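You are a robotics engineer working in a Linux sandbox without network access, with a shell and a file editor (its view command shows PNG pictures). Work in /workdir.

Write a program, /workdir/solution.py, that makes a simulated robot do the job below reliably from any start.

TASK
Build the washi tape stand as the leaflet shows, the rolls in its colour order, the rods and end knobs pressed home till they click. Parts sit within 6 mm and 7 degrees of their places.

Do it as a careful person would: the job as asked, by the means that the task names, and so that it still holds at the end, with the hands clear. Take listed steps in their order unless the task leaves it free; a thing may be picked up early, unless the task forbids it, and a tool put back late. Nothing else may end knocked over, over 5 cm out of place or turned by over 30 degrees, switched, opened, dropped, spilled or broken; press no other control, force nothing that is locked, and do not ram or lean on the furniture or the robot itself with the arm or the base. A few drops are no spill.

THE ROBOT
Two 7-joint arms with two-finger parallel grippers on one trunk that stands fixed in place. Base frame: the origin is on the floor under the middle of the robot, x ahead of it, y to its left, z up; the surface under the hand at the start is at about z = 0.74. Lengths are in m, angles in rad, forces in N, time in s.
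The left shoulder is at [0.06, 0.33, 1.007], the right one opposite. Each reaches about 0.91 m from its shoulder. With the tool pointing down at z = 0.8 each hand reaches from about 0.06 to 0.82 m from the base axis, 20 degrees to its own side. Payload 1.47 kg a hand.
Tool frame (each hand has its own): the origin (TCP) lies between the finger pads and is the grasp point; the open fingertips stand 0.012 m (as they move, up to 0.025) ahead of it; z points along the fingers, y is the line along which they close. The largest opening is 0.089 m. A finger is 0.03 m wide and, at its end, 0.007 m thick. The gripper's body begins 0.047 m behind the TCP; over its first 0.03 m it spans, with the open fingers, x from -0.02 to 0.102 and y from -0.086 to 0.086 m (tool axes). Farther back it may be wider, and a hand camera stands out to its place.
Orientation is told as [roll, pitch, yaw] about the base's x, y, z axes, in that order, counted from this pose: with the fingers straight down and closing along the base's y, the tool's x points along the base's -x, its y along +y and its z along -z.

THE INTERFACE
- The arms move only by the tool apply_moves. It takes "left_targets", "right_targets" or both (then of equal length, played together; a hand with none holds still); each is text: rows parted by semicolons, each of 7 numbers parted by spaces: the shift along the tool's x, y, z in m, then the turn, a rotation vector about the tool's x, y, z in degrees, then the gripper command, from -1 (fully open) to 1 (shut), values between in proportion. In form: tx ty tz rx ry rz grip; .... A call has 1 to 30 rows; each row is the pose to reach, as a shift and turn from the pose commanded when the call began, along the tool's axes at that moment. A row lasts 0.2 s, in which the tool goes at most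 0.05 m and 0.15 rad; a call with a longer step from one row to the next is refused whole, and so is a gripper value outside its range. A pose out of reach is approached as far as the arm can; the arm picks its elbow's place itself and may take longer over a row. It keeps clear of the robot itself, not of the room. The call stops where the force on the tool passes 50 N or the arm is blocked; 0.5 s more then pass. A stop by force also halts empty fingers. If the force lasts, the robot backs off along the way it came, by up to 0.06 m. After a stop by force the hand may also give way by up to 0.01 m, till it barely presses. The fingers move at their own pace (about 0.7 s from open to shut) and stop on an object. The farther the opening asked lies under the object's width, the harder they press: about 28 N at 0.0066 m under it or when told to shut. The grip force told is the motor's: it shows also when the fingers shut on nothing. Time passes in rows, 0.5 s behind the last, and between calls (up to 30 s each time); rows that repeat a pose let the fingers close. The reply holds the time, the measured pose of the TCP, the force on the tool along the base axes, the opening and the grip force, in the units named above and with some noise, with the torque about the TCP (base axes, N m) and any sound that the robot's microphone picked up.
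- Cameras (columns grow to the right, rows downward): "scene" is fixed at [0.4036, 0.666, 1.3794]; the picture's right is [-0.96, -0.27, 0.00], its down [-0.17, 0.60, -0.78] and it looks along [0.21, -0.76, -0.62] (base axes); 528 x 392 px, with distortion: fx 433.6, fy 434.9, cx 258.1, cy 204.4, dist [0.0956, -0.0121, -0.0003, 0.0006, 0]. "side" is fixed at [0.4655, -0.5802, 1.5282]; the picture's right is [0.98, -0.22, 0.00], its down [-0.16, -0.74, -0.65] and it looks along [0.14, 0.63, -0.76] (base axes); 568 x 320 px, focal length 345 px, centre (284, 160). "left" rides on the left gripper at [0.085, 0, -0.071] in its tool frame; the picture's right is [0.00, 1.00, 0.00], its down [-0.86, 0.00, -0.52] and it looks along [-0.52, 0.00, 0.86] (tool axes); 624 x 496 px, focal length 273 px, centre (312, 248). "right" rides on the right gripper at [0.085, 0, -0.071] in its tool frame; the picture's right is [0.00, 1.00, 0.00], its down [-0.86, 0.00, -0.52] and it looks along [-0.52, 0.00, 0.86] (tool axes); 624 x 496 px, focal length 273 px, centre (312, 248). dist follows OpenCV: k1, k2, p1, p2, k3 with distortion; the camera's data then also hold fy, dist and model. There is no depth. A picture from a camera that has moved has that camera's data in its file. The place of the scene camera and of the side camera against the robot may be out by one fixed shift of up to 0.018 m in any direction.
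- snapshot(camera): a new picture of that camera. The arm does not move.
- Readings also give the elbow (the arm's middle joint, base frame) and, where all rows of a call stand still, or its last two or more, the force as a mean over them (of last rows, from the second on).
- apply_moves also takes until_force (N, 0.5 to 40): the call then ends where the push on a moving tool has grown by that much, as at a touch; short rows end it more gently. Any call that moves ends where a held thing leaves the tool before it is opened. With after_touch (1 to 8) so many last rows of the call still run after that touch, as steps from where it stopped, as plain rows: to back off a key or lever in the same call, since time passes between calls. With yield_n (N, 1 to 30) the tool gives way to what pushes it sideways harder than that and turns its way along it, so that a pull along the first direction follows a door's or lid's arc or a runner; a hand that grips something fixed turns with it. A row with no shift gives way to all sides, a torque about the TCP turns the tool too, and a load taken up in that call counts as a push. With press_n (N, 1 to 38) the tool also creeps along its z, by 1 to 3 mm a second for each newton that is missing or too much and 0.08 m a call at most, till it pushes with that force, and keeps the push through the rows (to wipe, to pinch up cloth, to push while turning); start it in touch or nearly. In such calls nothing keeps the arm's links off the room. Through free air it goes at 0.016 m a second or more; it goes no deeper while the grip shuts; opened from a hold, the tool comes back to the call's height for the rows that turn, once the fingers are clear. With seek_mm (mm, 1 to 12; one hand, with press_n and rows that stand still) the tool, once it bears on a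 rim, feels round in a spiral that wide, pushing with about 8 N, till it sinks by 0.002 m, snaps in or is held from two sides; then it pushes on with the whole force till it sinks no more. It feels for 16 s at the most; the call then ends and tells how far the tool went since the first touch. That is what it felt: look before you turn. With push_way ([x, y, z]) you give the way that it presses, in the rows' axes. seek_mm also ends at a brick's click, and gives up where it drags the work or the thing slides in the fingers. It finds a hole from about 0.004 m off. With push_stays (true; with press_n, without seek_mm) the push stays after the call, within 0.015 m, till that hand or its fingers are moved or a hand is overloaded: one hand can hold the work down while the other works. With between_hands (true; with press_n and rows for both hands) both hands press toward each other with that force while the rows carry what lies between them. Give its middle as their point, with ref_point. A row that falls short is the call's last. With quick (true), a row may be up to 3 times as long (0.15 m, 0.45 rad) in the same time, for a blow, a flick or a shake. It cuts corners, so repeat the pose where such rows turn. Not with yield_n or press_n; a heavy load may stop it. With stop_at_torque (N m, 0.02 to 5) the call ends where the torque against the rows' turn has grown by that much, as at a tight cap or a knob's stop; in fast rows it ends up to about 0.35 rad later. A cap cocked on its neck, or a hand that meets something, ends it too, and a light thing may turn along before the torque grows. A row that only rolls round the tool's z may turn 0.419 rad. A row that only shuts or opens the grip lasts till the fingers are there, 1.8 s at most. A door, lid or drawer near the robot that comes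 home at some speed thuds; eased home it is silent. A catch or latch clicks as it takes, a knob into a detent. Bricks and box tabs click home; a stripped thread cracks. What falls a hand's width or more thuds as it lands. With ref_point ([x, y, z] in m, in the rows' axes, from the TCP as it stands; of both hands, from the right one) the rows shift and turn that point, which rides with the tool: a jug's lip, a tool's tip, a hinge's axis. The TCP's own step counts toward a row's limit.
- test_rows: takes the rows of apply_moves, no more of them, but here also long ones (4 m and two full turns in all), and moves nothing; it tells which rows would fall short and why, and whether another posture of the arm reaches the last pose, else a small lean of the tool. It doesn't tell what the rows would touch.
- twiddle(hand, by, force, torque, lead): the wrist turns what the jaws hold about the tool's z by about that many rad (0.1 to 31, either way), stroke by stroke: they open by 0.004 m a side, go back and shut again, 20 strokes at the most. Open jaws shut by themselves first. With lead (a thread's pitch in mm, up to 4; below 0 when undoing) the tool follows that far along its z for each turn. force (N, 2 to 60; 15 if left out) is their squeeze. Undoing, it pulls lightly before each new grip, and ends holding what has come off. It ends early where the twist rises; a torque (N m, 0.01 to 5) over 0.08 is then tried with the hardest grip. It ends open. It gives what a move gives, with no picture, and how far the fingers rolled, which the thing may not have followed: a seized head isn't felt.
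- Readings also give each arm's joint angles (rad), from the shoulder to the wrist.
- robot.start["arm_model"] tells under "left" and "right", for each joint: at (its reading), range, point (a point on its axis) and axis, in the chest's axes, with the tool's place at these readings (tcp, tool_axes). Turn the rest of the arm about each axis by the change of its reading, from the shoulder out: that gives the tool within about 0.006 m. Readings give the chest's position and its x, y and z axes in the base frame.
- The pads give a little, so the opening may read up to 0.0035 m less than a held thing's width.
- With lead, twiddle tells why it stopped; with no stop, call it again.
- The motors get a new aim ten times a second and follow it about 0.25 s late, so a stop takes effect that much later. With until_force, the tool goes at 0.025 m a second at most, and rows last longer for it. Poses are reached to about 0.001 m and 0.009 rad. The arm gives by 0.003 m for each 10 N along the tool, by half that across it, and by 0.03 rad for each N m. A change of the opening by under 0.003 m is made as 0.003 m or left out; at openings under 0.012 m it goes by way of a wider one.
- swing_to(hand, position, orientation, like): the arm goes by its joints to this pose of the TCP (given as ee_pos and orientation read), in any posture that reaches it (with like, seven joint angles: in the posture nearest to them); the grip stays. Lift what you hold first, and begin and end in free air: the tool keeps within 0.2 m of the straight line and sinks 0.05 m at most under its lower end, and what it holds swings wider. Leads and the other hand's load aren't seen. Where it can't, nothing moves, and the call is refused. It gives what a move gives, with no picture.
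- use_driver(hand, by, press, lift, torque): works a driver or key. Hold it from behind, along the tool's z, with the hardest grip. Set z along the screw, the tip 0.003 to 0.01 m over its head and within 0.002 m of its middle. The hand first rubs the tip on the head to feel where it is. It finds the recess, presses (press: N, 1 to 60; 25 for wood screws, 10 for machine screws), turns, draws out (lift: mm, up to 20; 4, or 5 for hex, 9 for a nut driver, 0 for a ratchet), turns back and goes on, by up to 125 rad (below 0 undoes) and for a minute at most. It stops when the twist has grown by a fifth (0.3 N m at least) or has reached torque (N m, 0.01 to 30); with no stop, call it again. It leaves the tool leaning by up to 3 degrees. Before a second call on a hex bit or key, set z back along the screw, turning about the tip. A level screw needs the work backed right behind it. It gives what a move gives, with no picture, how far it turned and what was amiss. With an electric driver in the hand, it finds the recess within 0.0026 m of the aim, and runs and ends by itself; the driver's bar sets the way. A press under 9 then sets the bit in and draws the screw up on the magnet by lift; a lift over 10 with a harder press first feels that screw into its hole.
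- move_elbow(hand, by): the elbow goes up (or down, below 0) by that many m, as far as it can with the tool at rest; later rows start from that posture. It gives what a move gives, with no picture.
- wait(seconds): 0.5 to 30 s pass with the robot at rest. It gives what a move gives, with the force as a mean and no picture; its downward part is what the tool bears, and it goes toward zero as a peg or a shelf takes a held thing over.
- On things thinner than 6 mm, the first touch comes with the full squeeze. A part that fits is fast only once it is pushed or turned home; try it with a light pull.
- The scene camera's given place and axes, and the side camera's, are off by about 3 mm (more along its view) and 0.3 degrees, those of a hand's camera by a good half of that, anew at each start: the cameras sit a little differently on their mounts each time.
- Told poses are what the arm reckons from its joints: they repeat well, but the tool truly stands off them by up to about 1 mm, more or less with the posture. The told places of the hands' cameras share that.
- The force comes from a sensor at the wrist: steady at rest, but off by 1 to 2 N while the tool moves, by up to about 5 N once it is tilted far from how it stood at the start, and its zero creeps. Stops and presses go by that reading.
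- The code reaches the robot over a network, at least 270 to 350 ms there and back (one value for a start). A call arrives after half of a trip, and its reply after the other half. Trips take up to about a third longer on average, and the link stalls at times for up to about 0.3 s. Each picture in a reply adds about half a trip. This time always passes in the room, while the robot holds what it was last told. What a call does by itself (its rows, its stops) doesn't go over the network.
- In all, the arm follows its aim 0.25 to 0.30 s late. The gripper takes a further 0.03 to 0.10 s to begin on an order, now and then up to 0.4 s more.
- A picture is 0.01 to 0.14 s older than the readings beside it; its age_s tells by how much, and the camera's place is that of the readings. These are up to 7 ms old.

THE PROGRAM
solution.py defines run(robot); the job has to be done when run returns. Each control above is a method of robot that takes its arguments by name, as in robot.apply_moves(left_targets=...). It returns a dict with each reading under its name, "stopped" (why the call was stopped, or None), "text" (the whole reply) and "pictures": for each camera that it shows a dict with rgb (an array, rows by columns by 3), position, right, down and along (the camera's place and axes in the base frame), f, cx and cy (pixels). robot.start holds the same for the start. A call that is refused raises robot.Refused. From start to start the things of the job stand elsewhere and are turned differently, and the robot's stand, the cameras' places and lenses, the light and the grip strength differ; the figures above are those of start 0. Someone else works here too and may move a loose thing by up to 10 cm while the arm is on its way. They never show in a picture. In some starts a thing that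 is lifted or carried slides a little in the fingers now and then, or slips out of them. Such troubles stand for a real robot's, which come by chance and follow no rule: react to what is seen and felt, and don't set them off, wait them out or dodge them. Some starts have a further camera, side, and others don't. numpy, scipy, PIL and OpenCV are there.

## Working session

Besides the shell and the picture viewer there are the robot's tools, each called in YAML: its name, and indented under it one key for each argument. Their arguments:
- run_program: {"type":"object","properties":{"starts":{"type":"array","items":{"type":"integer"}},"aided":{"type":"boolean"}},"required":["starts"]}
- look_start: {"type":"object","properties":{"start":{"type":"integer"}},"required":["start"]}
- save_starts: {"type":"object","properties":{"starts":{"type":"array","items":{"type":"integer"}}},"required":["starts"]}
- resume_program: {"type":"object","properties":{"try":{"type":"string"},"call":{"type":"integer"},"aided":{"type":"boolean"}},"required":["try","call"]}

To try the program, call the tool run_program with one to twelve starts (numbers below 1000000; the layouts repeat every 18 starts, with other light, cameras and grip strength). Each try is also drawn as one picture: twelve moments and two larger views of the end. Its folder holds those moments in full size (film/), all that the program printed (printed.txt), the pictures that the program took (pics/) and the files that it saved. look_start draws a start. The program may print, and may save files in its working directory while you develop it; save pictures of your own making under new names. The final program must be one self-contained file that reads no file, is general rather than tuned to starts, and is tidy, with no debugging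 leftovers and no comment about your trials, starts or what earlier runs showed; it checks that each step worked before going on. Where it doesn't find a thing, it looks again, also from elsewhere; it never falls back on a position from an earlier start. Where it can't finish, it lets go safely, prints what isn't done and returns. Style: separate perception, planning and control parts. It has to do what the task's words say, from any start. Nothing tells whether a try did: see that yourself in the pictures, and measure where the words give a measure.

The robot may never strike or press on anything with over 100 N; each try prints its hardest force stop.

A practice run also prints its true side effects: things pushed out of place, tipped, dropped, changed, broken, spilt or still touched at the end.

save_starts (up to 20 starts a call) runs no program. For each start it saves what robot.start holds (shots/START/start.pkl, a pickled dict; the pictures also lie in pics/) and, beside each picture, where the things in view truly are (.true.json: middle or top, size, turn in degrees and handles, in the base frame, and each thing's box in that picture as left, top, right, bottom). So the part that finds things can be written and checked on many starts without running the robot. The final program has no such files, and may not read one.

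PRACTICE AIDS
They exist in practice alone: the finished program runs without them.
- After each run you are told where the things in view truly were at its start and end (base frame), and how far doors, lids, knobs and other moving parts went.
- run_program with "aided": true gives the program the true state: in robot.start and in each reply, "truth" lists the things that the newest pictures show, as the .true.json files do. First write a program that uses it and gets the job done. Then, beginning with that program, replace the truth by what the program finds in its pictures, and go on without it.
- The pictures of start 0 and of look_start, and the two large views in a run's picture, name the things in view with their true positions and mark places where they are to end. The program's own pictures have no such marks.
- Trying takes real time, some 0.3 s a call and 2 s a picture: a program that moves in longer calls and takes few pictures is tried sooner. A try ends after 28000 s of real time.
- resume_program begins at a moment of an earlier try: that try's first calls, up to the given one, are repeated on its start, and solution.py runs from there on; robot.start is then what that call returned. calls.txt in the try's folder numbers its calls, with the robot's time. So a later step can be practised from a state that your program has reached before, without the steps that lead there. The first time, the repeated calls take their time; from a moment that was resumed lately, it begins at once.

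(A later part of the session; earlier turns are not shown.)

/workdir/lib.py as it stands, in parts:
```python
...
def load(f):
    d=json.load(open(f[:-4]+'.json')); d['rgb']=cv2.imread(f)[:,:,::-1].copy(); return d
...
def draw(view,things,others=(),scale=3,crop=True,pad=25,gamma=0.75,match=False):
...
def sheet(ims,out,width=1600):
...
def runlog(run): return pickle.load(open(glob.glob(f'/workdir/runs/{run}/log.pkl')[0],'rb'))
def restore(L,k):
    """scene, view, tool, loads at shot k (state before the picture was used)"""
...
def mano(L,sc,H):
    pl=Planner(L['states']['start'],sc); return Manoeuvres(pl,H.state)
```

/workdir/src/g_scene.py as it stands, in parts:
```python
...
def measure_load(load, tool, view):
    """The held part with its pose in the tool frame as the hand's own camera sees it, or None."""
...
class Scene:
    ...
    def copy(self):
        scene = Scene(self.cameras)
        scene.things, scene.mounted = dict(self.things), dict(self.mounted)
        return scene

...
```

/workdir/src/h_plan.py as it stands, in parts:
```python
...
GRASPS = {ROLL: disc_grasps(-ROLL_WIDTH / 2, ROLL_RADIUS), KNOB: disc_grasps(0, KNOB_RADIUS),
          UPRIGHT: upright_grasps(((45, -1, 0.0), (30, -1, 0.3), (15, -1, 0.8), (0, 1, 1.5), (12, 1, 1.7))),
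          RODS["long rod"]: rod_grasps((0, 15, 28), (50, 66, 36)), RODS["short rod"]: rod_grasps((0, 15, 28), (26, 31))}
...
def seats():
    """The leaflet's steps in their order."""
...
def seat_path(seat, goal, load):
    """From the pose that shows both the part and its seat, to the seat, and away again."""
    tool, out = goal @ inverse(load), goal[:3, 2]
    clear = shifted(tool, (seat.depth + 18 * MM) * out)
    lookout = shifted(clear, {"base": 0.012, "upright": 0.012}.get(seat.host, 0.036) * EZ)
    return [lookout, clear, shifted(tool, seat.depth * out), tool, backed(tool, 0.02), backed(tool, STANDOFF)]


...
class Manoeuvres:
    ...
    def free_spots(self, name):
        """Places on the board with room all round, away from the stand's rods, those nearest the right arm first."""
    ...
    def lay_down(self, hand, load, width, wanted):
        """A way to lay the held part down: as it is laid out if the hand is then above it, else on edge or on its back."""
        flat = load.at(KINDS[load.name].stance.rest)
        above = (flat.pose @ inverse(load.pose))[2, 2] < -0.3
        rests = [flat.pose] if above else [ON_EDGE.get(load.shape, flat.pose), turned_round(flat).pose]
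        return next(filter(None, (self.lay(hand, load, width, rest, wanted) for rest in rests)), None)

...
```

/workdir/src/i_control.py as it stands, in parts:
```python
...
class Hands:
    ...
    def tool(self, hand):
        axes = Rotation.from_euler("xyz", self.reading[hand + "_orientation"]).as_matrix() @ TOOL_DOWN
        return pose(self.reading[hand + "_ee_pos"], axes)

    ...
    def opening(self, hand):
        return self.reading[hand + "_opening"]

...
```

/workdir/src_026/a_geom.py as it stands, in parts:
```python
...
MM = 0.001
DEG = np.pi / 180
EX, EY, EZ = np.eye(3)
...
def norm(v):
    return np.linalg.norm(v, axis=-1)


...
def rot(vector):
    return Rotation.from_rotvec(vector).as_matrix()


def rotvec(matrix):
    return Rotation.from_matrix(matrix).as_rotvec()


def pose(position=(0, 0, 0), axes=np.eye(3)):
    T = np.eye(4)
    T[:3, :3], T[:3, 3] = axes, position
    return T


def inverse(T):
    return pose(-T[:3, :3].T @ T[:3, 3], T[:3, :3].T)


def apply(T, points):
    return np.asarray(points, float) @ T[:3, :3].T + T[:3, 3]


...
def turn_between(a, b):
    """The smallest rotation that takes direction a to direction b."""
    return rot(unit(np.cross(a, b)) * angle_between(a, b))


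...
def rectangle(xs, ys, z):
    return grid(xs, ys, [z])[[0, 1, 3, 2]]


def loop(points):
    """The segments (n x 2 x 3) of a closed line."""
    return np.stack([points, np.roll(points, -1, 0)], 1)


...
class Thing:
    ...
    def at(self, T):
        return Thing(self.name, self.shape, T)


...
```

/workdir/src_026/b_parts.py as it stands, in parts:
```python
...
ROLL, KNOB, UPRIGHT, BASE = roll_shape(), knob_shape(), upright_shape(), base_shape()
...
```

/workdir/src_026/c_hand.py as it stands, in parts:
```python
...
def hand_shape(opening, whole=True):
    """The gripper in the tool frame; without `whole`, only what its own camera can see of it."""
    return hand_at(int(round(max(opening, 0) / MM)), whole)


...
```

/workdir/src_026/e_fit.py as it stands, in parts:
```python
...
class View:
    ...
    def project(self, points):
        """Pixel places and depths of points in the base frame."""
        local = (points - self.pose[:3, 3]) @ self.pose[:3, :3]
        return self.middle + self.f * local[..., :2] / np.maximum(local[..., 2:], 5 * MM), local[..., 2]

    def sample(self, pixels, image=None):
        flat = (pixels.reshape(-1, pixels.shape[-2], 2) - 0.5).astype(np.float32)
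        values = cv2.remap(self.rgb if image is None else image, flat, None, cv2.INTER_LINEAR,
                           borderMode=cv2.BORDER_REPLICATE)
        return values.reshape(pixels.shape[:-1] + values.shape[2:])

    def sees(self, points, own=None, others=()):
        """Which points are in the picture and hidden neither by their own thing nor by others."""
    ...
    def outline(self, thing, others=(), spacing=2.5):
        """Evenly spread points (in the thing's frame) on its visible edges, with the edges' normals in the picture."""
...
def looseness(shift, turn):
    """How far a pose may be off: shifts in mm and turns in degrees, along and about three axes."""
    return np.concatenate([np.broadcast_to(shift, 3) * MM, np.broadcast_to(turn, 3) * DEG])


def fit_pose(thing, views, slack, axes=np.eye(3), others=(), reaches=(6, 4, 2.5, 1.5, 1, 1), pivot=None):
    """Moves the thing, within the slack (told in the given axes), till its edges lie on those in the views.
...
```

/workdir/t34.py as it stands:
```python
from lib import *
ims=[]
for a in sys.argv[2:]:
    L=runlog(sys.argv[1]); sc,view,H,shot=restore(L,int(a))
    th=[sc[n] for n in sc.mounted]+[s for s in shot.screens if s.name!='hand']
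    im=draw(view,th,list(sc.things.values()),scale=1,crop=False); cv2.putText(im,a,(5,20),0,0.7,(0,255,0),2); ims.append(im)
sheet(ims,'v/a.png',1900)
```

View /workdir/v/a.png

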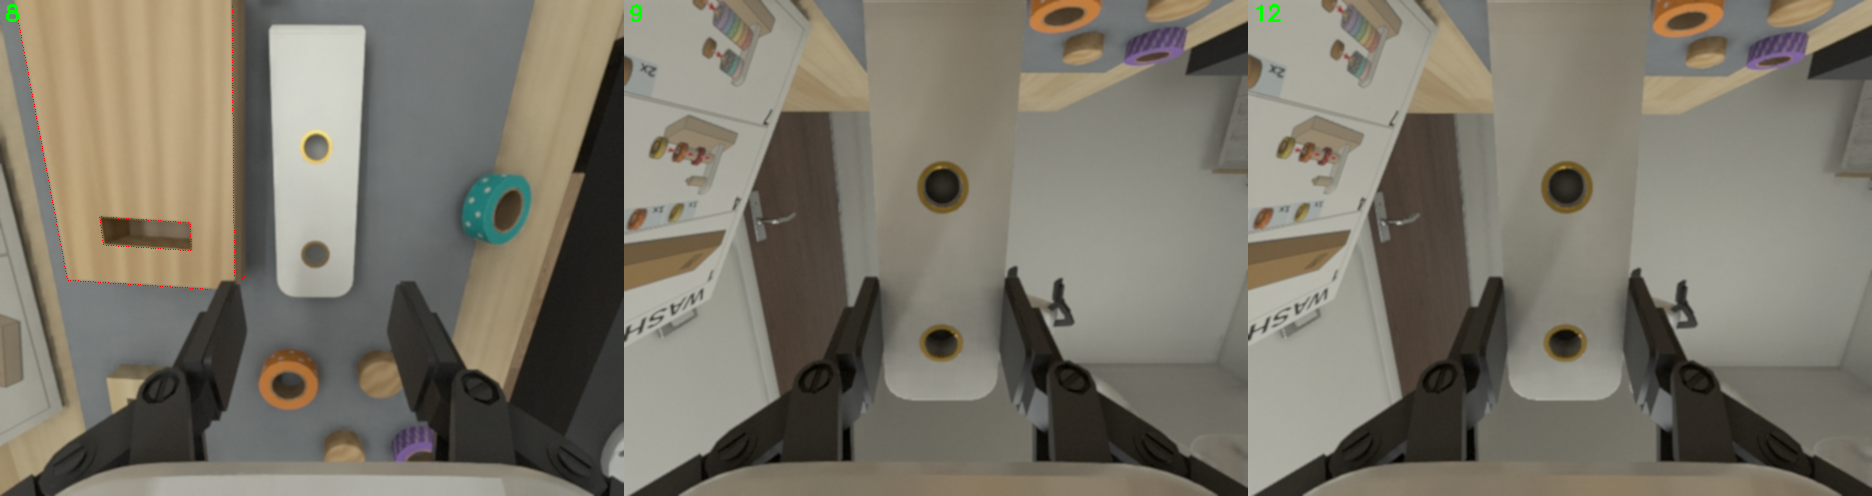

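```bash
cd /workdir; export OMP_NUM_THREADS=1; cat > t35.py <<'E'
from lib import *
L=runlog('027_start103'); sc,view,H,shot=restore(L,12); M=mano(L,sc,H); load=H.loads['right']
print(load.pose.round(4)); print(M.free_spots('upright'))
t=time.time(); print(M.lay_down('right',load,0.05,lambda l:True),time.time()-t)
# visibility of the seat for each grasp
seat=seats()[0]
for g in GRASPS[UPRIGHT]:
    goal=sc['base'].pose@seat.place; tool=seat_path(seat,goal,inverse(g.tool))[0]
    v=copy(view); v.pose=tool@sc.cameras['right'].mount; v.screens=[Thing('hand',hand_shape(0.05,False),tool),Thing('upright',UPRIGHT,tool@inverse(g.tool))]
    slot=apply(sc['base'].pose,np.vstack([np.linspace(a,b,10) for a,b in loop(rectangle((-25.3,25.3),(39.75,56.25),31)*MM)]))
    print(g.tool[:3,3].round(3),g.tool[:3,2].round(2),g.tool[2,0].round(1),round(g.cost,2),'base pts',len(v.outline(sc['base'])[0]),'slot',v.sees(slot).mean().round(2),'upright',len(v.outline(v.screens.pop())[0]))
E
python3 t35.py
```

```text
[[ 0.0009 -0.2624 -0.965   0.1067]
 [-1.     -0.0007 -0.0007  0.    ]
 [-0.0005  0.965  -0.2624  0.0505]
 [ 0.      0.      0.      1.    ]]
[]
None 0.021129369735717773
[ 0.    -0.021  0.07 ] [ 0.    0.71 -0.71] -0.7 0.25 base pts 310 slot 1.0 upright 356
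[ 0.    -0.021  0.09 ] [ 0.    0.71 -0.71] -0.7 0.0 base pts 277 slot 1.0 upright 454
[ 0.    -0.021  0.11 ] [ 0.    0.71 -0.71] -0.7 0.25 base pts 207 slot 1.0 upright 477
[ 0.    -0.021  0.13 ] [ 0.    0.71 -0.71] -0.7 0.5 base pts 186 slot 1.0 upright 548
[ 0.    -0.021  0.063] [ 0.    0.87 -0.5 ] -0.9 0.55 base pts 330 slot 1.0 upright 378
[ 0.    -0.021  0.083] [ 0.    0.87 -0.5 ] -0.9 0.3 base pts 285 slot 1.0 upright 476
[ 0.    -0.021  0.103] [ 0.    0.87 -0.5 ] -0.9 0.55 base pts 252 slot 1.0 upright 517
[ 0.    -0.021  0.123] [ 0.    0.87 -0.5 ] -0.9 0.8 base pts 55 slot 0.0 upright 554
[ 0.    -0.02   0.056] [ 0.    0.97 -0.26] -1.0 1.05 base pts 396 slot 1.0 upright 457
[ 0.    -0.02   0.076] [ 0.    0.97 -0.26] -1.0 0.8 base pts 312 slot 1.0 upright 501
[ 0.    -0.02   0.096] [ 0.    0.97 -0.26] -1.0 1.05 base pts 106 slot 0.0 upright 569
[ 0.    -0.02   0.116] [ 0.    0.97 -0.26] -1.0 1.3 base pts 0 slot 0.0 upright 528
[ 0.    -0.017  0.065] [ 0.  1. -0.] 1.0 1.75 base pts 90 slot 0.7 upright 570
[ 0.    -0.017  0.085] [ 0.  1. -0.] 1.0 1.5 base pts 64 slot 0.3 upright 600
[ 0.    -0.017  0.105] [ 0.  1. -0.] 1.0 1.75 base pts 46 slot 0.0 upright 601
[ 0.    -0.017  0.125] [ 0.  1. -0.] 1.0 2.0 base pts 34 slot 0.0 upright 519
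[ 0.    -0.019  0.055] [ 0.    0.98 -0.21] 1.0 1.95 base pts 64 slot 0.6 upright 551
[ 0.    -0.019  0.075] [ 0.    0.98 -0.21] 1.0 1.7 base pts 73 slot 0.55 upright 625
[ 0.    -0.019  0.095] [ 0.    0.98 -0.21] 1.0 1.95 base pts 93 slot 0.55 upright 623
[ 0.    -0.019  0.115] [ 0.    0.98 -0.21] 1.0 2.2 base pts 96 slot 0.5 upright 557
```

```bash
cd /workdir; grep -n "measure_stand\|MOUNT\|!!" runs/027_start108/log.txt | cut -c1-130 | sed -n 1,60p
```

```text
41:== MOUNT upright after call 27
85:  -> measure_stand base d[0.5 0.3 0.0] t[0.0 -0.0 0.0] s0.99 n34 cpu0.0
98:  -> measure_stand base d[-0.0 -0.3 0.4] t[0.0 -0.0 0.1] s0.89 n397 cpu0.1
100:== MOUNT long rod after call 69
144:  -> measure_stand base d[-0.5 -0.6 -0.6] t[-0.0 -0.0 -0.1] s0.81 n453 cpu0.1
150:  -> measure_stand base d[0.3 0.7 -0.3] t[-0.0 -0.0 0.1] s0.82 n208 cpu0.1
168:== MOUNT short rod after call 120
179:!!  Setback('the fingers did not close on it')
181:== MOUNT short rod after call 128
208:  -> measure_stand base d[-0.6 2.3 -0.1] t[0.0 0.0 -0.2] s0.74 n406 cpu0.1
214:  -> measure_stand base d[0.3 -0.3 -0.3] t[0.0 0.0 0.1] s0.76 n392 cpu0.1
229:  -> measure_stand base d[-0.1 -1.7 0.7] t[0.0 0.0 0.1] s0.74 n395 cpu0.1
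244:  -> measure_stand base d[0.8 0.4 1.1] t[0.0 -0.0 0.5] s0.68 n396 cpu0.1
263:== MOUNT red after call 192
280:  -> measure_stand base d[-2.0 0.2 0.3] t[0.0 0.0 -0.7] s0.63 n330 cpu0.1
295:  -> measure_stand base d[0.7 0.4 -0.2] t[0.0 0.0 -0.1] s0.65 n392 cpu0.1
297:== MOUNT orange after call 215
322:  -> measure_stand base d[-0.5 -0.0 -0.1] t[0.0 0.0 -0.0] s0.76 n360 cpu0.1
328:  -> measure_stand base d[0.2 -1.0 0.4] t[0.0 -0.0 0.1] s0.65 n272 cpu0.1
333:  -> measure_stand base d[0.4 2.5 -0.3] t[0.0 0.0 -0.2] s0.54 n256 cpu0.1
347:  -> measure_stand base d[2.3 -10.8 -0.7] t[0.0 0.0 -0.3] s0.27 n282 cpu0.1
349:!!  Setback('the seat does not show')
351:== MOUNT orange after call 252
357:  -> measure_stand base d[-1.3 -10.7 -0.8] t[0.0 0.0 0.7] s0.25 n292 cpu0.1
359:!!  Setback('the seat does not show')
364:== MOUNT orange after call 258
370:  -> measure_stand base d[0.2 -3.7 0.1] t[0.0 -0.0 0.1] s0.32 n360 cpu0.1
376:  -> measure_stand base d[-1.2 1.2 1.0] t[-0.0 0.0 1.3] s0.17 n257 cpu0.1
378:!!  Setback('the seat does not show')
409:  -> measure_stand base d[1.3 3.5 0.7] t[0.0 -0.0 -0.0] s0.28 n650 cpu0.4
410:== MOUNT orange after call 296
427:  -> measure_stand base d[-0.8 1.2 -0.3] t[0.0 0.0 -0.1] s0.76 n360 cpu0.1
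433:  -> measure_stand base d[0.7 -0.6 0.3] t[0.0 -0.0 0.1] s0.61 n266 cpu0.1
446:  -> measure_stand base d[-0.3 0.5 0.0] t[0.0 -0.0 0.0] s0.65 n376 cpu0.1
448:== MOUNT yellow after call 323
470:  -> measure_stand base d[0.0 -0.8 0.3] t[0.0 -0.0 0.1] s0.64 n261 cpu0.1
488:  -> measure_stand base d[0.3 2.1 -0.0] t[0.0 -0.0 -0.1] s0.65 n381 cpu0.1
490:== MOUNT green after call 352
546:  -> measure_stand base d[-0.5 -0.4 -0.1] t[0.0 -0.0 -0.0] s0.81 n359 cpu0.1
552:  -> measure_stand base d[0.6 -0.0 0.3] t[0.0 0.0 -0.1] s0.65 n270 cpu0.1
568:  -> measure_stand base d[-0.4 1.2 -0.1] t[0.0 0.0 0.1] s0.70 n385 cpu0.1
570:== MOUNT blue after call 413
588:  -> measure_stand base d[-0.0 -0.1 0.1] t[0.0 -0.0 0.0] s0.61 n270 cpu0.1
601:  -> measure_stand base d[-0.0 -0.4 -0.2] t[0.0 0.0 0.0] s0.71 n397 cpu0.1
603:== MOUNT purple after call 435
625:  -> measure_stand base d[-0.6 0.4 -0.1] t[0.0 0.0 -0.1] s0.75 n361 cpu0.1
631:  -> measure_stand base d[0.5 -0.9 0.3] t[0.0 -0.0 0.2] s0.72 n271 cpu0.1
643:  -> measure_stand base d[0.0 0.5 0.1] t[0.0 -0.0 0.0] s0.71 n339 cpu0.1
645:== MOUNT pink after call 465
663:  -> measure_stand base d[0.1 -2.0 -0.3] t[0.0 -0.0 -0.0] s0.77 n271 cpu0.1
677:  -> measure_stand base d[-0.1 -1.3 0.4] t[0.0 -0.0 0.0] s0.70 n274 cpu0.1
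679:== MOUNT teal after call 488
697:  -> measure_stand base d[-0.2 0.5 -0.2] t[0.0 -0.0 0.0] s0.77 n215 cpu0.1
710:  -> measure_stand base d[-0.1 -0.7 0.4] t[0.0 -0.0 -0.0] s0.73 n271 cpu0.1
712:== MOUNT black after call 510
730:  -> measure_stand base d[-0.2 0.4 -0.0] t[0.0 -0.0 -0.0] s0.73 n208 cpu0.1
742:  -> measure_stand base d[0.1 2.5 -0.0] t[0.0 -0.0 -0.1] s0.85 n251 cpu0.1
744:== MOUNT first knob after call 531
767:  -> measure_stand base d[-0.6 0.2 -0.2] t[0.0 0.0 -0.2] s0.79 n361 cpu0.1
773:  -> measure_stand base d[0.5 0.1 -0.2] t[0.0 -0.0 0.2] s0.80 n220 cpu0.1
```

```bash
cd /workdir; sed -n 297,446p runs/027_start108/log.txt | cut -c1-200 | sed 's/  */ /g'
```

```text
== MOUNT orange after call 215
fetch orange 0.125
 216 439s apply L[699.7 105.7 887.5] e[0.2 -0.9 0.6] o70.4 F[-0.1 0.6 0.9] 
 217 442s apply L[699.3 156.4 937.2] e[-0.3 0.3 0.8] o70.4 F[-0.2 0.9 0.9] 
 218 444s swing L[299.7 560.1 1080.1] e[-0.3 0.1 0.1] o70.4 F[-0.1 0.1 -0.3] q[-0.62 -0.50 -0.11 2.19 -0.05 1.45 1.64] dq0.00 
take right orange
 219 447s apply R[698.2 -57.8 867.5] e[0.3 -0.1 -0.2] o59.2 F[1.9 -0.4 -1.5] 
 -> route right 3 pieces cpu3.9
 220 453s swing R[733.5 -6.1 1043.8] e[0.4 0.3 -0.3] o59.2 F[1.4 -1.0 -1.2] q[0.42 0.57 -0.01 1.26 0.21 0.76 1.38] dq0.01 
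 221 455s swing R[651.8 183.3 995.4] e[0.4 0.4 -0.0] o59.2 F[1.5 -1.0 -1.5] q[0.70 0.71 0.10 1.23 -0.64 0.64 1.35] dq0.02 
 222 456s swing R[612.7 193.6 827.6] e[-0.1 0.0 0.2] o59.2 F[1.0 -0.7 -0.5] q[0.89 0.92 -0.03 1.28 -1.02 0.65 1.62] dq0.02 
 shot 28 right
 -> find orange True [0.85] [669.0 192.8 756.5] moved[0.8 -0.7 0.0]
 225 462s apply R[662.8 192.8 778.6] e[-0.2 -0.0 0.7] o59.2 F[1.5 -0.7 -0.5] 
 226 464s apply R[662.6 192.8 778.4] e[-0.4 -0.0 0.5] o43.1 F[1.2 -0.9 -0.8] 
 227 466s apply R[662.3 192.2 837.7] e[-0.7 -0.6 -0.2] o43.1 F[1.4 -0.8 -1.0] 
 -> take right orange True cost 4.0 open 58 cpu4.4
 -> route right 3 pieces cpu3.0
 228 472s swing R[700.2 130.9 1205.8] e[-0.0 1.6 -1.1] o43.1 F[1.6 -0.9 -0.9] q[0.80 0.62 -0.11 0.96 -0.72 0.76 1.40] dq0.01 
 229 475s swing R[718.1 16.4 968.1] e[0.2 1.1 0.3] o43.1 F[1.4 -1.0 -0.5] q[0.53 0.72 -0.09 1.14 0.14 0.91 1.32] dq0.00 
 230 477s swing R[698.3 -46.7 858.0] e[-0.6 0.8 0.1] o43.1 F[2.0 -0.6 -1.4] q[0.26 0.81 -0.06 1.33 0.98 1.05 1.25] dq0.02 
hold 0.125
 231 478s apply L[299.9 559.7 1080.2] e[-0.1 -0.3 0.2] o70.4 F[0.0 0.4 -0.2] 
 232 481s swing L[699.9 156.5 936.2] e[-0.2 -0.7 -0.1] o70.4 F[-0.1 0.9 0.7] q[0.05 0.69 -0.04 1.32 0.86 1.27 1.26] dq0.01 
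 shot 29 left
 -> measure_stand base d[-0.5 -0.0 -0.1] t[0.0 0.0 -0.0] s0.76 n360 cpu0.1
 235 486s apply L[699.2 107.1 887.1] e[-0.1 -0.7 0.3] o70.4 F[-0.2 1.1 0.7] 
 236 488s apply L[699.1 107.0 887.2] e[-0.2 -0.8 0.4] o49.9 F[-0.1 0.8 1.0] 
enter orange
 shot 30 right
 -> load orange tries 1 best 0.78 d[0.3 0.0 0.5] t[-0.0 8.6 -0.0]
 -> measure_stand base d[0.2 -1.0 0.4] t[0.0 -0.0 0.1] s0.65 n272 cpu0.1
 -> measure_seat orange long rod d[-2.0 0.1 2.7] t[0.0 0.0 0.0] s0.77 n96 cpu0.3
 239 492s apply R[698.7 -50.7 854.6] e[0.0 0.1 0.1] o43.1 F[1.8 -0.7 -1.4] 
 shot 31 right
 -> load orange tries 1 best 0.75 d[-0.2 0.0 0.4] t[-0.0 0.9 -0.0]
 -> measure_stand base d[0.4 2.5 -0.3] t[0.0 0.0 -0.2] s0.54 n256 cpu0.1
 -> measure_seat orange long rod d[-1.1 -0.2 0.9] t[-0.0 -0.0 -0.0] s0.61 n111 cpu0.3
 242 495s apply R[699.3 -35.1 817.5] e[0.4 0.2 -0.1] o43.1 F[2.2 -0.4 -2.0] 
 243 496s apply L[699.2 107.3 887.3] e[-0.1 -0.5 0.5] o49.9 F[-0.7 1.5 0.9] R[698.4 -29.7 816.9] e[-0.6 -0.4 -0.7] o43.1 F[1.9 -2.5 -3.3] 
 244 498s apply L[699.3 107.2 887.3] e[-0.0 -0.2 0.5] o49.9 F[0.0 1.4 1.0] R[698.8 -22.3 817.0] e[-0.2 1.0 -0.4] o43.1 F[1.5 -1.6 -3.6] 
 245 499s apply L[699.4 107.6 887.2] e[0.1 0.5 0.4] o49.9 F[0.9 2.5 0.8] R[699.2 -19.9 816.9] e[0.3 -2.6 -0.1] o43.1 F[0.9 -4.6 -2.4] 
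 246 500s apply L[699.5 107.6 887.3] e[-0.0 1.3 0.5] o49.9 F[0.9 4.1 0.6] R[699.6 -19.1 816.9] e[0.9 -4.3 -0.1] o43.1 F[-0.1 -6.5 -2.9] 
 247 501s apply L[700.3 108.7 886.9] e[0.6 3.1 0.2] o49.9 F[-0.2 5.8 0.9] R[700.2 -17.6 816.4] e[2.0 -5.3 -0.3] o43.1 F[0.5 -8.1 -1.8] 
 248 502s apply L[699.9 109.0 886.9] e[0.1 0.3 0.2] o49.9 F[-0.3 2.6 0.9] R[699.1 -17.5 817.2] e[1.0 0.1 0.5] o43.1 F[3.8 -1.4 -3.0] 
 -> feed gone 15.7 of 29.0 aside [-1.0 0.0 -0.8] calls 6
 249 504s apply R[694.6 -40.6 848.9] e[-4.2 8.7 -4.7] o43.1 F[3.5 7.2 -8.6] 
 250 506s apply L[699.2 104.1 889.2] e[-0.1 -3.7 2.4] o49.9 F[1.2 -2.8 2.7] 
 shot 32 right
 -> load orange tries 1 best 0.79 d[-0.4 -0.1 0.1] t[-0.0 1.7 0.0]
 -> measure_stand base d[2.3 -10.8 -0.7] t[0.0 0.0 -0.3] s0.27 n282 cpu0.1
 -> measure_seat orange base d[2.3 -10.8 -0.7] t[0.0 0.0 -0.3] s0.27 n282 cpu0.1
!! Setback('the seat does not show')
regroup orange
== MOUNT orange after call 252
 253 509s swing R[698.9 -47.7 854.8] e[-0.1 -0.0 0.8] o43.1 F[2.2 -1.2 -1.8] q[0.13 0.96 0.03 1.17 1.06 1.25 1.35] dq0.05 
hold 0.125
enter orange
 shot 33 right
 -> load orange tries 1 best 0.79 d[-1.2 0.0 1.4] t[0.0 -1.3 0.0]
 -> measure_stand base d[-1.3 -10.7 -0.8] t[0.0 0.0 0.7] s0.25 n292 cpu0.1
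 -> measure_seat orange base d[-1.3 -10.7 -0.8] t[0.0 0.0 0.7] s0.25 n292 cpu0.1
!! Setback('the seat does not show')
regroup orange
 256 512s apply L[698.7 107.9 887.3] e[-0.6 0.1 0.5] o70.4 F[-0.2 0.7 1.1] 
 257 515s apply L[699.8 157.2 936.6] e[0.1 -0.1 0.3] o70.4 F[-0.2 0.5 0.4] 
 258 518s swing L[360.8 560.0 1079.3] e[0.8 -0.0 -0.7] o70.4 F[0.3 0.0 -0.1] q[-0.64 -0.33 -0.01 2.05 -0.01 1.43 1.71] dq0.01 
== MOUNT orange after call 258
 259 519s swing R[699.0 -48.5 852.3] e[-0.0 0.9 -2.1] o43.1 F[1.5 0.1 -6.3] q[0.14 0.96 0.02 1.15 1.03 1.26 1.37] dq0.01 
hold 0.125
 260 521s apply L[359.9 560.1 1080.4] e[-0.1 0.1 0.4] o70.4 F[0.1 0.3 0.2] 
 261 523s swing L[700.4 157.8 936.2] e[-0.1 -1.0 -0.1] o70.4 F[0.0 0.8 1.0] q[-0.11 0.69 0.20 1.33 0.72 1.20 1.31] dq0.01 
 shot 34 left
 -> measure_stand base d[0.2 -3.7 0.1] t[0.0 -0.0 0.1] s0.32 n360 cpu0.1
 264 529s apply L[700.4 105.3 886.9] e[0.3 -0.3 0.1] o70.4 F[-0.1 1.1 1.3] 
 265 531s apply L[700.0 105.8 886.5] e[-0.1 0.2 -0.3] o49.9 F[-0.3 1.1 1.5] 
enter orange
 shot 35 right
 -> load orange tries 1 best 0.80 d[0.7 0.1 -1.0] t[-0.0 -0.7 -0.1]
 -> measure_stand base d[-1.2 1.2 1.0] t[-0.0 0.0 1.3] s0.17 n257 cpu0.1
 -> measure_seat orange base d[-1.2 1.2 1.0] t[-0.0 0.0 1.3] s0.17 n257 cpu0.1
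!! Setback('the seat does not show')
regroup orange
 268 534s apply L[699.9 105.6 886.5] e[-0.2 -0.0 -0.3] o70.4 F[-0.4 0.9 1.2] 
 269 537s apply L[700.6 155.2 936.3] e[0.1 0.1 0.0] o70.4 F[-0.1 1.1 0.8] 
 270 540s swing L[300.9 559.3 1080.3] e[0.9 -0.7 0.3] o70.4 F[0.5 0.4 0.4] q[-0.74 -0.49 -0.02 2.18 -0.01 1.46 0.03] dq0.02 
lay_down right
 shot 36 right
 -> load orange tries 1 best 0.80 d[-0.4 -0.0 0.7] t[0.0 0.7 0.0]
 -> route right 3 pieces cpu0.6
 273 547s swing R[696.5 -52.7 933.3] e[0.4 0.6 2.3] o43.1 F[1.9 -0.3 -1.2] q[0.13 0.84 0.02 1.15 1.00 1.33 1.47] dq0.01 
 274 550s swing R[561.4 -38.8 826.9] e[-0.2 0.0 -0.1] o43.1 F[0.8 -0.2 0.3] q[0.46 0.70 0.01 1.43 0.17 1.25 1.83] dq0.00 
 275 552s swing R[526.8 -28.1 842.0] e[-0.7 -0.9 0.1] o43.1 F[-0.5 -0.2 0.8] q[0.80 0.55 -0.01 1.72 -0.65 1.15 2.20] dq0.01 
 276 556s apply R[527.7 -27.9 780.3] e[0.2 -0.7 -0.1] o43.1 F[-0.1 -0.4 1.0] 
release right
 277 558s apply R[527.7 -27.6 780.3] e[0.2 -0.4 -0.1] o55.2 F[-0.1 -0.2 1.3] 
 278 560s apply R[507.4 7.8 837.9] e[0.1 0.1 0.3] o55.2 F[0.0 -0.2 0.7] 
sweep
 279 562s swing R[519.3 -375.6 992.6] e[-0.4 -0.7 0.1] o55.2 F[0.0 0.2 1.0] q[0.13 0.05 -0.07 1.91 -0.33 1.33 2.31] dq0.05 
 280 564s swing R[299.8 -560.7 1079.6] e[-0.2 -0.7 -0.4] o55.2 F[1.0 -0.7 0.2] q[-0.69 -0.49 -0.06 2.18 -0.03 1.46 2.40] dq0.00 
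 281 567s swing L[503.1 421.0 1004.2] e[0.7 0.1 -0.1] o70.4 F[-0.1 -0.1 0.1] q[0.07 -0.03 -0.16 1.97 -0.26 1.28 1.29] dq0.10 
 282 570s swing L[566.0 93.6 925.5] e[0.3 -0.2 0.2] o70.4 F[0.2 0.4 -1.3] q[1.07 0.42 -0.47 1.77 -0.53 1.11 2.57] dq0.01 
 283 571s apply L[565.4 94.9 925.4] e[-0.3 1.1 0.1] o88.4 F[-0.3 0.2 -1.4] 
 shot 37 left
 286 576s swing L[565.9 283.2 925.5] e[0.2 -0.6 0.2] o88.4 F[0.0 0.5 -1.7] q[0.37 0.10 -0.06 2.17 -0.85 0.90 2.54] dq0.03 
 shot 38 left
 289 580s swing L[299.7 559.3 1079.7] e[-0.3 -0.7 -0.3] o88.4 F[-0.8 0.1 0.1] q[-0.70 -0.50 -0.05 2.19 -0.02 1.45 2.40] dq0.01 
 290 584s swing R[567.2 -224.8 922.3] e[-0.2 -1.2 -0.2] o55.2 F[0.1 -0.4 1.2] q[0.66 0.18 -0.24 2.07 -0.77 0.97 2.58] dq0.02 
 291 586s apply R[567.1 -223.2 922.6] e[-0.3 0.4 0.1] o88.9 F[-0.2 -0.2 1.2] 
 shot 39 right
 294 590s swing R[567.4 -12.9 922.3] e[-0.0 0.7 -0.2] o88.9 F[0.2 -0.3 1.0] q[1.22 0.66 -0.60 1.48 -0.32 1.23 2.51] dq0.01 
 shot 40 right
 -> measure_stand base d[1.3 3.5 0.7] t[0.0 -0.0 -0.0] s0.28 n650 cpu0.4
== MOUNT orange after call 296
fetch orange 0.125
take right orange
 297 596s apply R[567.6 -13.6 922.6] e[0.2 -0.0 0.1] o58.1 F[0.0 -0.4 1.1] 
 298 598s swing R[489.0 8.1 828.5] e[0.0 -0.2 0.2] o58.1 F[0.2 -0.8 1.1] q[0.92 0.54 0.03 1.84 -0.92 1.12 2.28] dq0.01 
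 shot 41 right
 -> find orange True [0.82] [529.0 -29.9 757.3] moved[-0.1 0.1 -0.0]
 301 604s apply R[524.9 -25.7 778.5] e[0.2 0.1 -0.3] o58.1 F[-0.1 -0.5 1.1] 
 302 606s apply R[524.7 -26.2 778.8] e[0.0 -0.4 0.0] o44.4 F[0.0 -0.7 1.1] 
 303 608s apply R[524.2 -26.2 838.7] e[-0.5 -0.4 -0.1] o44.4 F[0.2 -0.5 1.1] 
 -> take right orange True cost 3.0 open 58 cpu0.4
 304 612s swing R[617.4 -172.4 872.6] e[0.7 0.3 0.0] o44.4 F[0.7 -0.7 0.7] q[0.16 0.57 -0.01 1.54 0.37 1.21 1.32] dq0.00 
 305 614s swing R[697.4 -101.7 857.6] e[0.4 -0.2 -0.3] o44.4 F[1.8 -1.0 -1.0] q[0.10 0.81 0.03 1.32 0.87 1.13 1.19] dq0.02 
hold 0.125
 306 615s apply L[300.0 559.4 1079.5] e[-0.0 -0.6 -0.5] o70.4 F[-0.3 0.3 0.0] 
 307 617s swing L[684.0 102.2 935.6] e[0.2 -0.6 -0.7] o70.4 F[-0.4 1.4 0.4] q[0.10 0.60 0.04 1.48 0.88 1.09 1.33] dq0.01 
 shot 42 left
 -> measure_stand base d[-0.8 1.2 -0.3] t[0.0 0.0 -0.1] s0.76 n360 cpu0.1
 310 624s apply L[686.3 54.6 886.9] e[0.0 -0.0 0.1] o70.4 F[-0.2 0.9 1.0] 
 311 625s apply L[686.3 54.7 886.9] e[0.0 0.1 0.1] o49.9 F[-0.3 1.1 1.0] 
enter orange
 shot 43 right
 -> load orange tries 1 best 0.73 d[-0.8 -0.0 1.8] t[-0.0 -2.8 0.0]
 -> measure_stand base d[0.7 -0.6 0.3] t[0.0 -0.0 0.1] s0.61 n266 cpu0.1
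 -> measure_seat orange long rod d[-2.1 0.3 2.4] t[0.0 0.0 0.0] s0.82 n90 cpu0.3
 314 629s apply R[696.3 -88.7 822.1] e[0.4 0.2 -0.3] o44.4 F[1.9 -1.1 -0.8] 
 315 630s apply L[686.3 54.7 886.9] e[0.0 0.1 0.1] o49.9 F[-0.4 1.0 0.7] R[695.7 -83.4 822.1] e[0.2 -0.5 -0.3] o44.4 F[1.7 -1.1 -0.9] 
 316 631s apply L[686.3 54.6 886.9] e[0.0 0.1 0.1] o49.9 F[-0.4 1.0 1.0] R[695.2 -77.2 822.2] e[0.0 -0.3 -0.2] o44.4 F[1.4 -0.9 -0.7] 
 317 632s apply L[686.4 54.6 886.9] e[0.1 0.1 0.1] o49.9 F[-0.3 1.0 1.2] R[694.5 -71.5 822.2] e[-0.3 -0.6 -0.2] o44.4 F[1.8 -1.4 -0.8] 
 318 633s apply L[686.4 54.6 886.9] e[0.1 0.1 0.1] o49.9 F[-0.3 1.1 1.1] R[694.1 -65.8 822.5] e[-0.3 -0.9 0.1] o44.4 F[1.8 -1.2 -0.6] 
 319 634s apply L[686.3 54.6 886.9] e[0.0 0.1 0.1] o49.9 F[-0.2 0.9 1.1] R[694.0 -59.1 822.7] e[0.0 -0.2 0.3] o44.4 F[1.6 -1.3 -0.3] 
 -> feed gone 29.7 of 29.0 aside [0.0 0.0 0.0] calls 5
release right
 320 636s apply R[694.0 -59.1 822.6] e[0.0 -0.2 0.2] o56.3 F[1.6 -1.4 -0.7] 
 321 638s apply R[696.7 -107.1 874.0] e[-0.1 -1.2 -0.3] o56.3 F[1.9 -0.9 -0.8] 
 shot 44 right
 -> measure_stand base d[-0.3 0.5 0.0] t[0.0 -0.0 0.0] s0.65 n376 cpu0.1
```

```bash
cd /workdir; export OMP_NUM_THREADS=1; python3 t34.py 027_start108 30 31 32 33 34 35
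```

```text
(no output)
```

View /workdir/v/a.png

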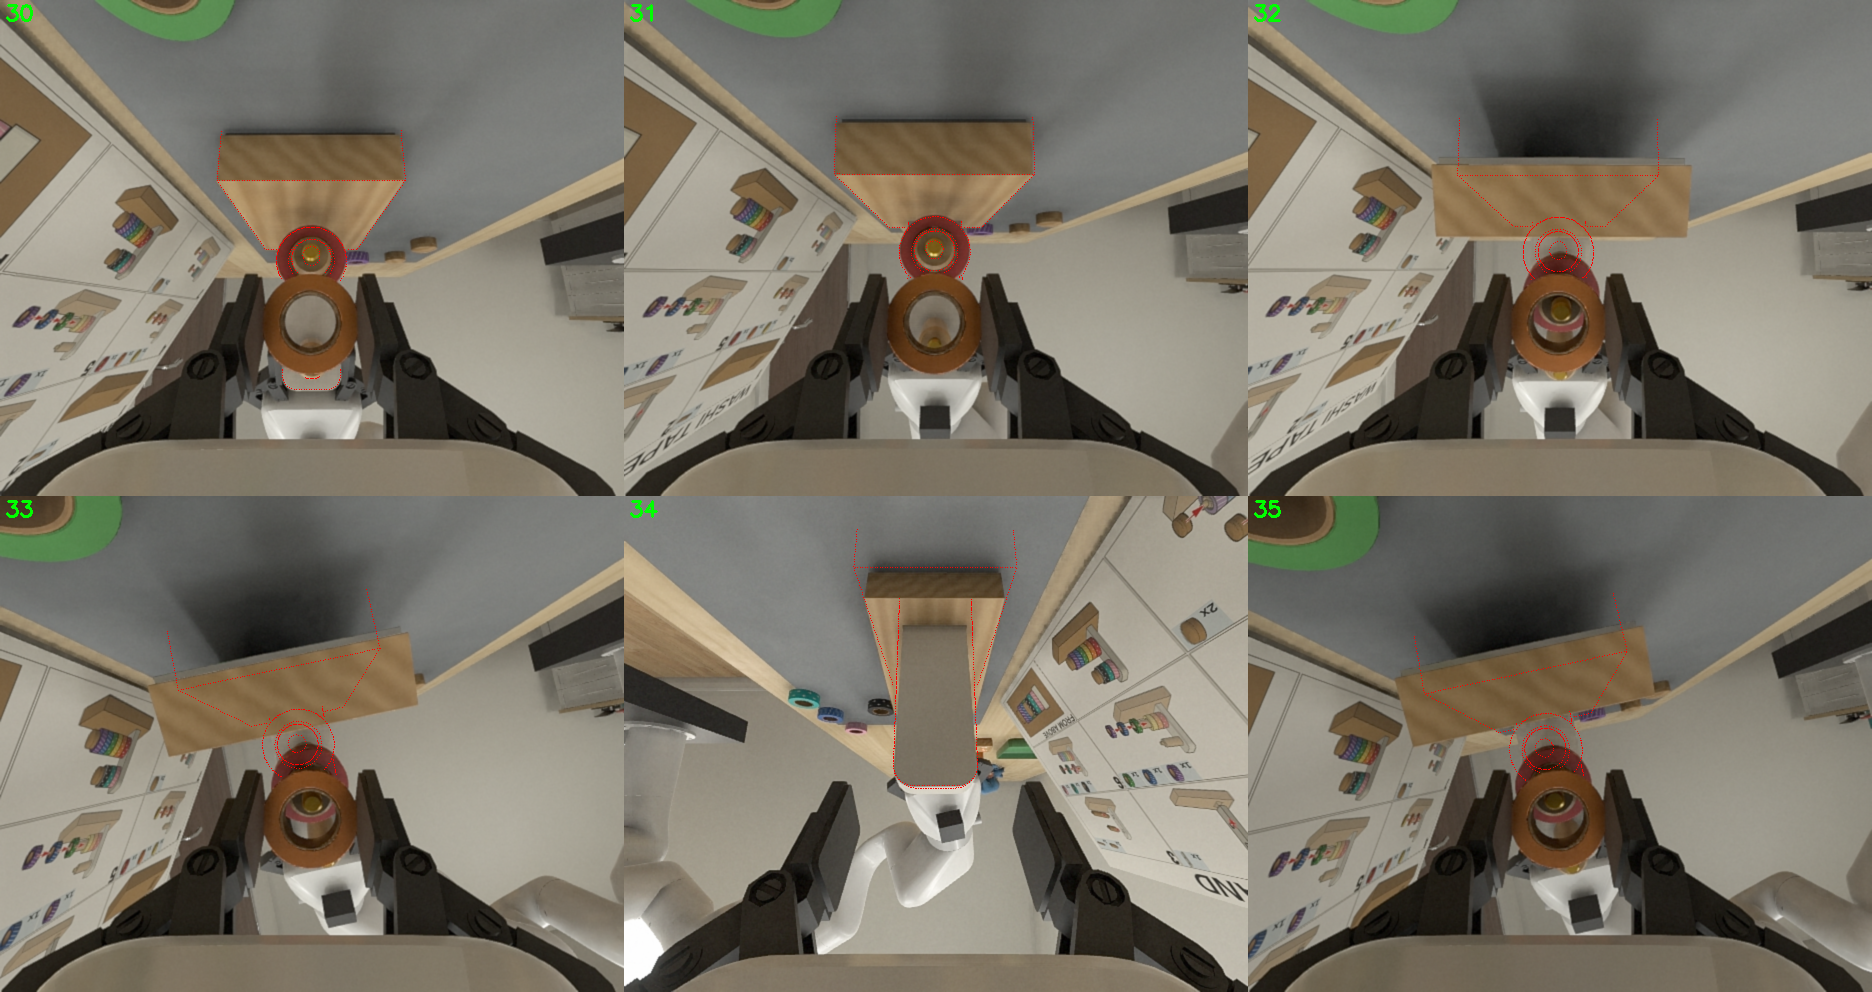

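```bash
cd /workdir; export OMP_NUM_THREADS=1; cat > t36.py <<'E'
from lib import *
ims=[]; L=runlog(sys.argv[1])
for a in sys.argv[2:]:
    sc,view,H,shot=restore(L,int(a)); l0=H.loads['right']
    l=measure_load(l0,shot.tool,view); th=view.screens.pop()
    nominal=inverse(GRASPS[l.shape][0].tool)
    print(a,'open',H.opening('right'),'centre',(l.centre-apply(nominal,l.shape.centre))*1000,'tilt',rotvec(turn_between(nominal[:3,2],l.pose[:3,2]))/DEG)
    out=[]
    for t in range(-12,25,4):
        c=apply(nominal,l.shape.centre); T=pose(l.centre)@pose(axes=rot(t*DEG*EY))@pose(-c)@nominal
        f=fit_pose(l.at(shot.tool@T),[view],looseness((4,0.5,4),(0.7,0.01,0.7)),shot.tool[:3,:3],reaches=(7,4,2.5,1.5,1,1))
        out.append('%d:%.2f'%(t,f.support))
    print('   ',*out)
    p=view.project(th.centre)[0]; S=5
    for things in ([],[th]):
        im=draw(view,things,scale=S,crop=False,gamma=0.55); x,y=(p*S).astype(int); im=im[y-290:y+290,x-290:x+290].copy(); cv2.putText(im,a,(5,20),0,0.7,(0,255,0),2); ims.append(im)
sheet(ims[::2]+ims[1::2],'v/a.png',1760)
E
python3 t36.py 027_start108 30 31 43
```

```text
30 open 0.0431 centre [0.3236 0.0089 0.5134] tilt [-0.0112  8.5777 -0.0112]
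    -12:0.73 -8:0.73 -4:0.76 0:0.75 4:0.77 8:0.80 12:0.76 16:0.66 20:0.55 24:0.45
31 open 0.0431 centre [0.1572 0.0377 0.9348] tilt [-0.0192  9.515  -0.0192]
    -12:0.71 -8:0.69 -4:0.72 0:0.76 4:0.76 8:0.75 12:0.73 16:0.60 20:0.52 24:0.45
43 open 0.0444 centre [-0.7868 -0.0243  1.7901] tilt [ 0.001  -2.7861  0.001 ]
    -12:0.75 -8:0.74 -4:0.73 0:0.72 4:0.75 8:0.76 12:0.73 16:0.67 20:0.58 24:0.51
```

View /workdir/v/a.png

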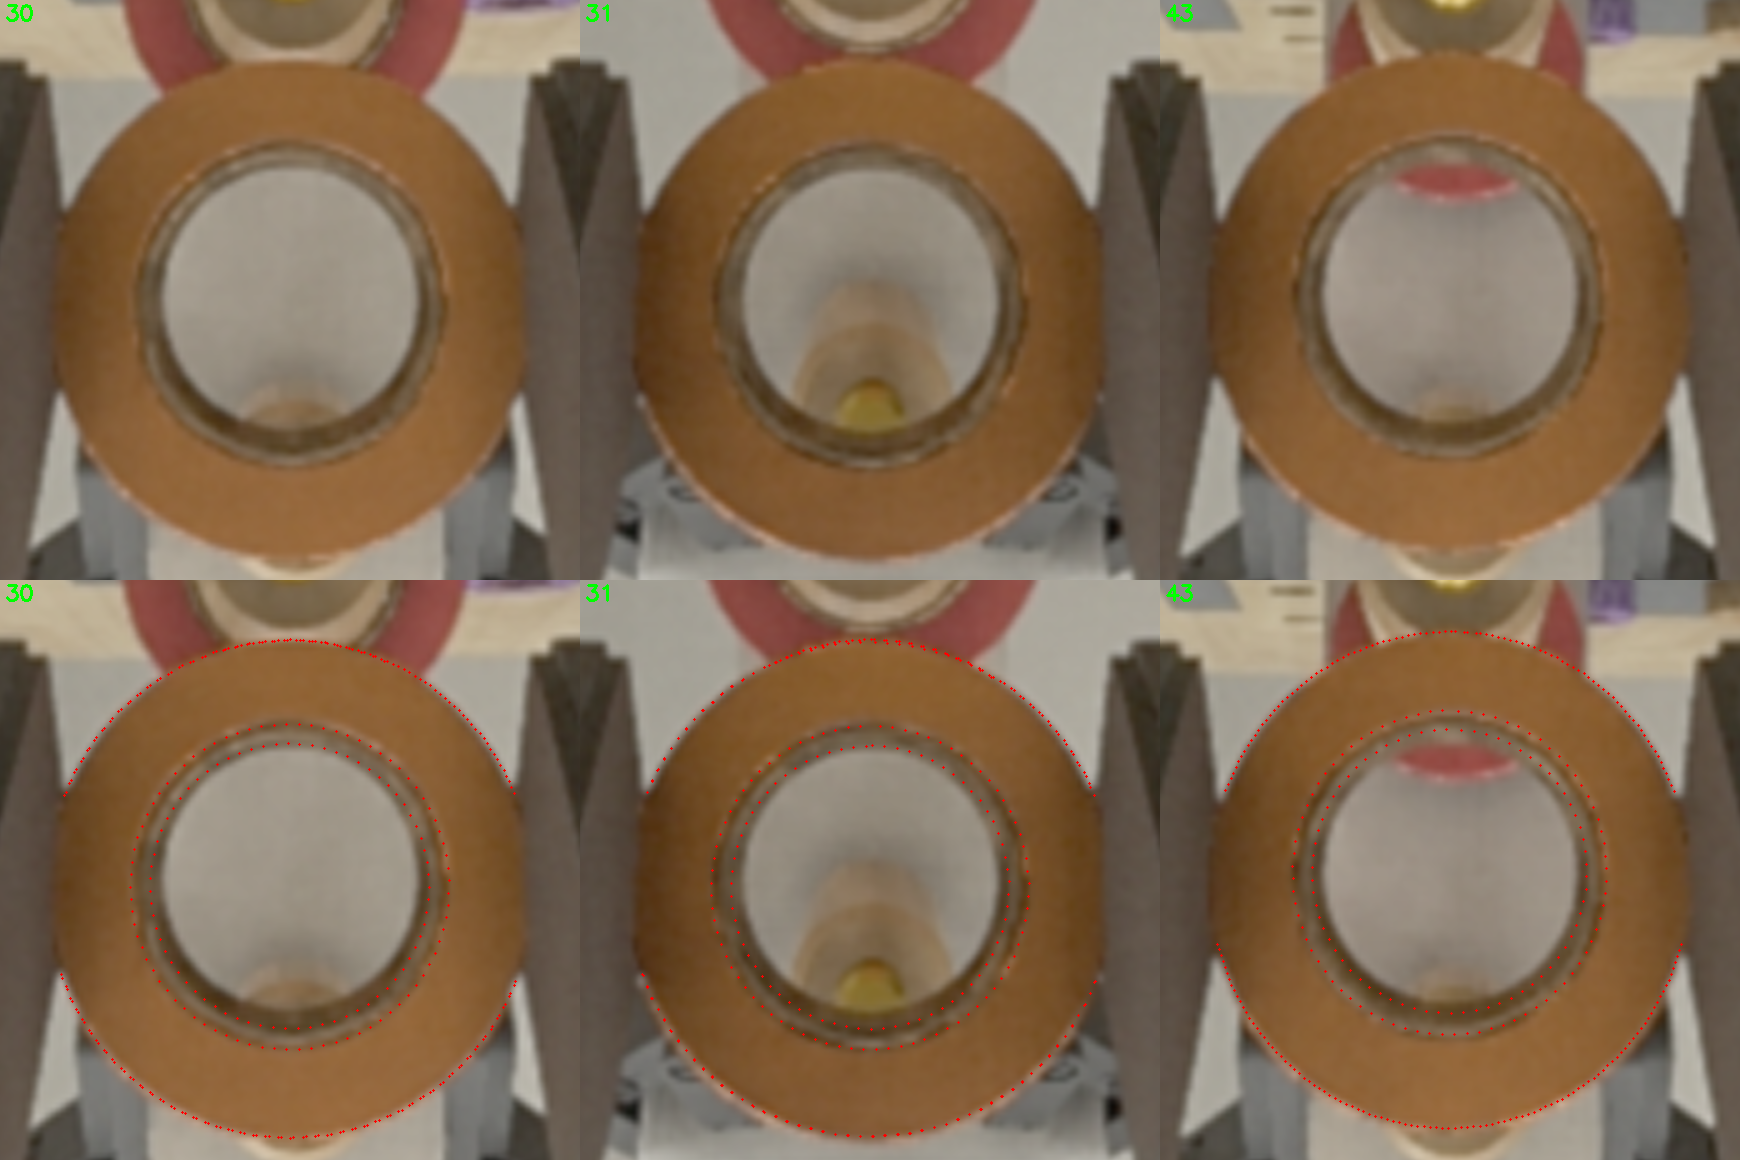

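```bash
cd /workdir; export OMP_NUM_THREADS=1; grep -h "load \(red\|orange\|yellow\|green\|blue\|purple\|pink\|teal\|black\)" runs/027_*/log.txt | sed 's/.*t\[//' | awk '{printf "%s ",$2}'; echo; grep -h "load \(first\|second\)" runs/027_*/log.txt | sed 's/.*t\[//' | awk '{printf "%s ",$2}'; echo;  grep -h "load \(long\|short\)" runs/027_*/log.txt | sed 's/.*t\[//' | awk '{printf "%s ",$2}'; echo; cat > t37.py <<'E'
from lib import *
import matplotlib; 
ims=[]
for run in ('027_start108','027_start100','027_start107'):
  L=runlog(run); n=0
  for k,s in enumerate(L['shots']):
    l=s['state']['loads']['right']
    if l and s['hand']=='right' and l[0] in ('yellow','pink','blue'):
        sc,view,H,shot=restore(L,k); l=measure_load(H.loads['right'],shot.tool,view); th=view.screens.pop()
        rs=np.arange(10,24,0.1)
        prof=[]
        for ang in (0,np.pi):
            pts=apply(th.pose,np.column_stack([0*rs,rs*np.cos(ang),0*rs+7.5])*MM); prof.append(view.sample(view.project(pts)[0][None])[0])
        p=np.mean(prof,0); g=norm(np.gradient(p,axis=0))
        peaks=[(round(rs[i],1),int(g[i]*10)) for i in range(1,len(rs)-1) if g[i]>=g[i-1] and g[i]>g[i+1] and g[i]>1.5]
        d=norm(view.pose[:3,3]-apply(th.pose,(0,0,0.0075)))
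        print(run,k,th.name,'d %.0f'%(d*1000),[(float(a),b) for a,b in peaks])
E
python3 t37.py
```

```text
-4.4 2.7 8.1 0.8 0.7 2.7 0.8 5.8 3.8 8.1 1.4 3.4 1.6 4.2 -0.4 0.6 3.4 3.0 4.9 -2.7 9.3 0.3 8.5 0.5 9.3 0.6 3.9 5.7 3.4 5.0 3.1 -2.7 -0.4 9.7 1.0 -1.0 2.3 5.4 3.6 1.3 -7.4 2.5 4.8 1.9 -2.4 8.5 -0.0 2.9 7.7 1.8 2.9 -1.9 7.5 2.6 -1.3 2.6 3.1 -2.8 9.4 -0.2 8.8 1.5 10.3 -0.3 3.3 1.5 0.7 2.8 5.5 0.7 3.1 -0.9 3.0 6.1 2.5 0.3 -4.5 2.8 5.4 4.5 1.0 5.5 8.6 0.9 1.7 -1.3 -0.7 0.7 -2.8 -4.9 0.2 -4.4 -0.7 5.2 4.9 4.0 -1.7 0.0 -0.3 3.7 8.4 1.2 6.2 1.2 6.0 4.9 5.3 -0.2 -0.1 8.3 0.6 7.6 0.6 -5.0 0.4 3.9 8.4 0.6 5.6 1.1 1.0 8.2 0.2 -0.3 1.8 3.5 0.2 4.2 3.6 -2.8 
0.9 0.5 -0.6 -0.6 1.6 1.8 -0.4 -0.1 -0.0 -0.3 -0.2 0.2 0.3 -0.3 0.3 -0.3 -0.3 -0.6 0.1 0.2 -0.3 -0.6 -0.6 -0.8 
1.1 -0.9 0.3 -0.1 0.5 0.0 0.0 -0.0 0.9 0.4 0.1 0.2 1.1 1.0 -0.2 -1.2 0.6 0.4 -0.2 0.9 0.8 -0.9 0.1 1.3 0.3 1.0 -0.1 0.2 -0.0 0.0 1.2 -1.3 0.2 -6.7 0.1 1.0 0.9 0.2 0.1 0.8 0.2 0.4 0.8 Traceback (most recent call last):
  File "/workdir/t37.py", line 2, in <module>
    import matplotlib;
    ^^^^^^^^^^^^^^^^^
ModuleNotFoundError: No module named 'matplotlib'
```

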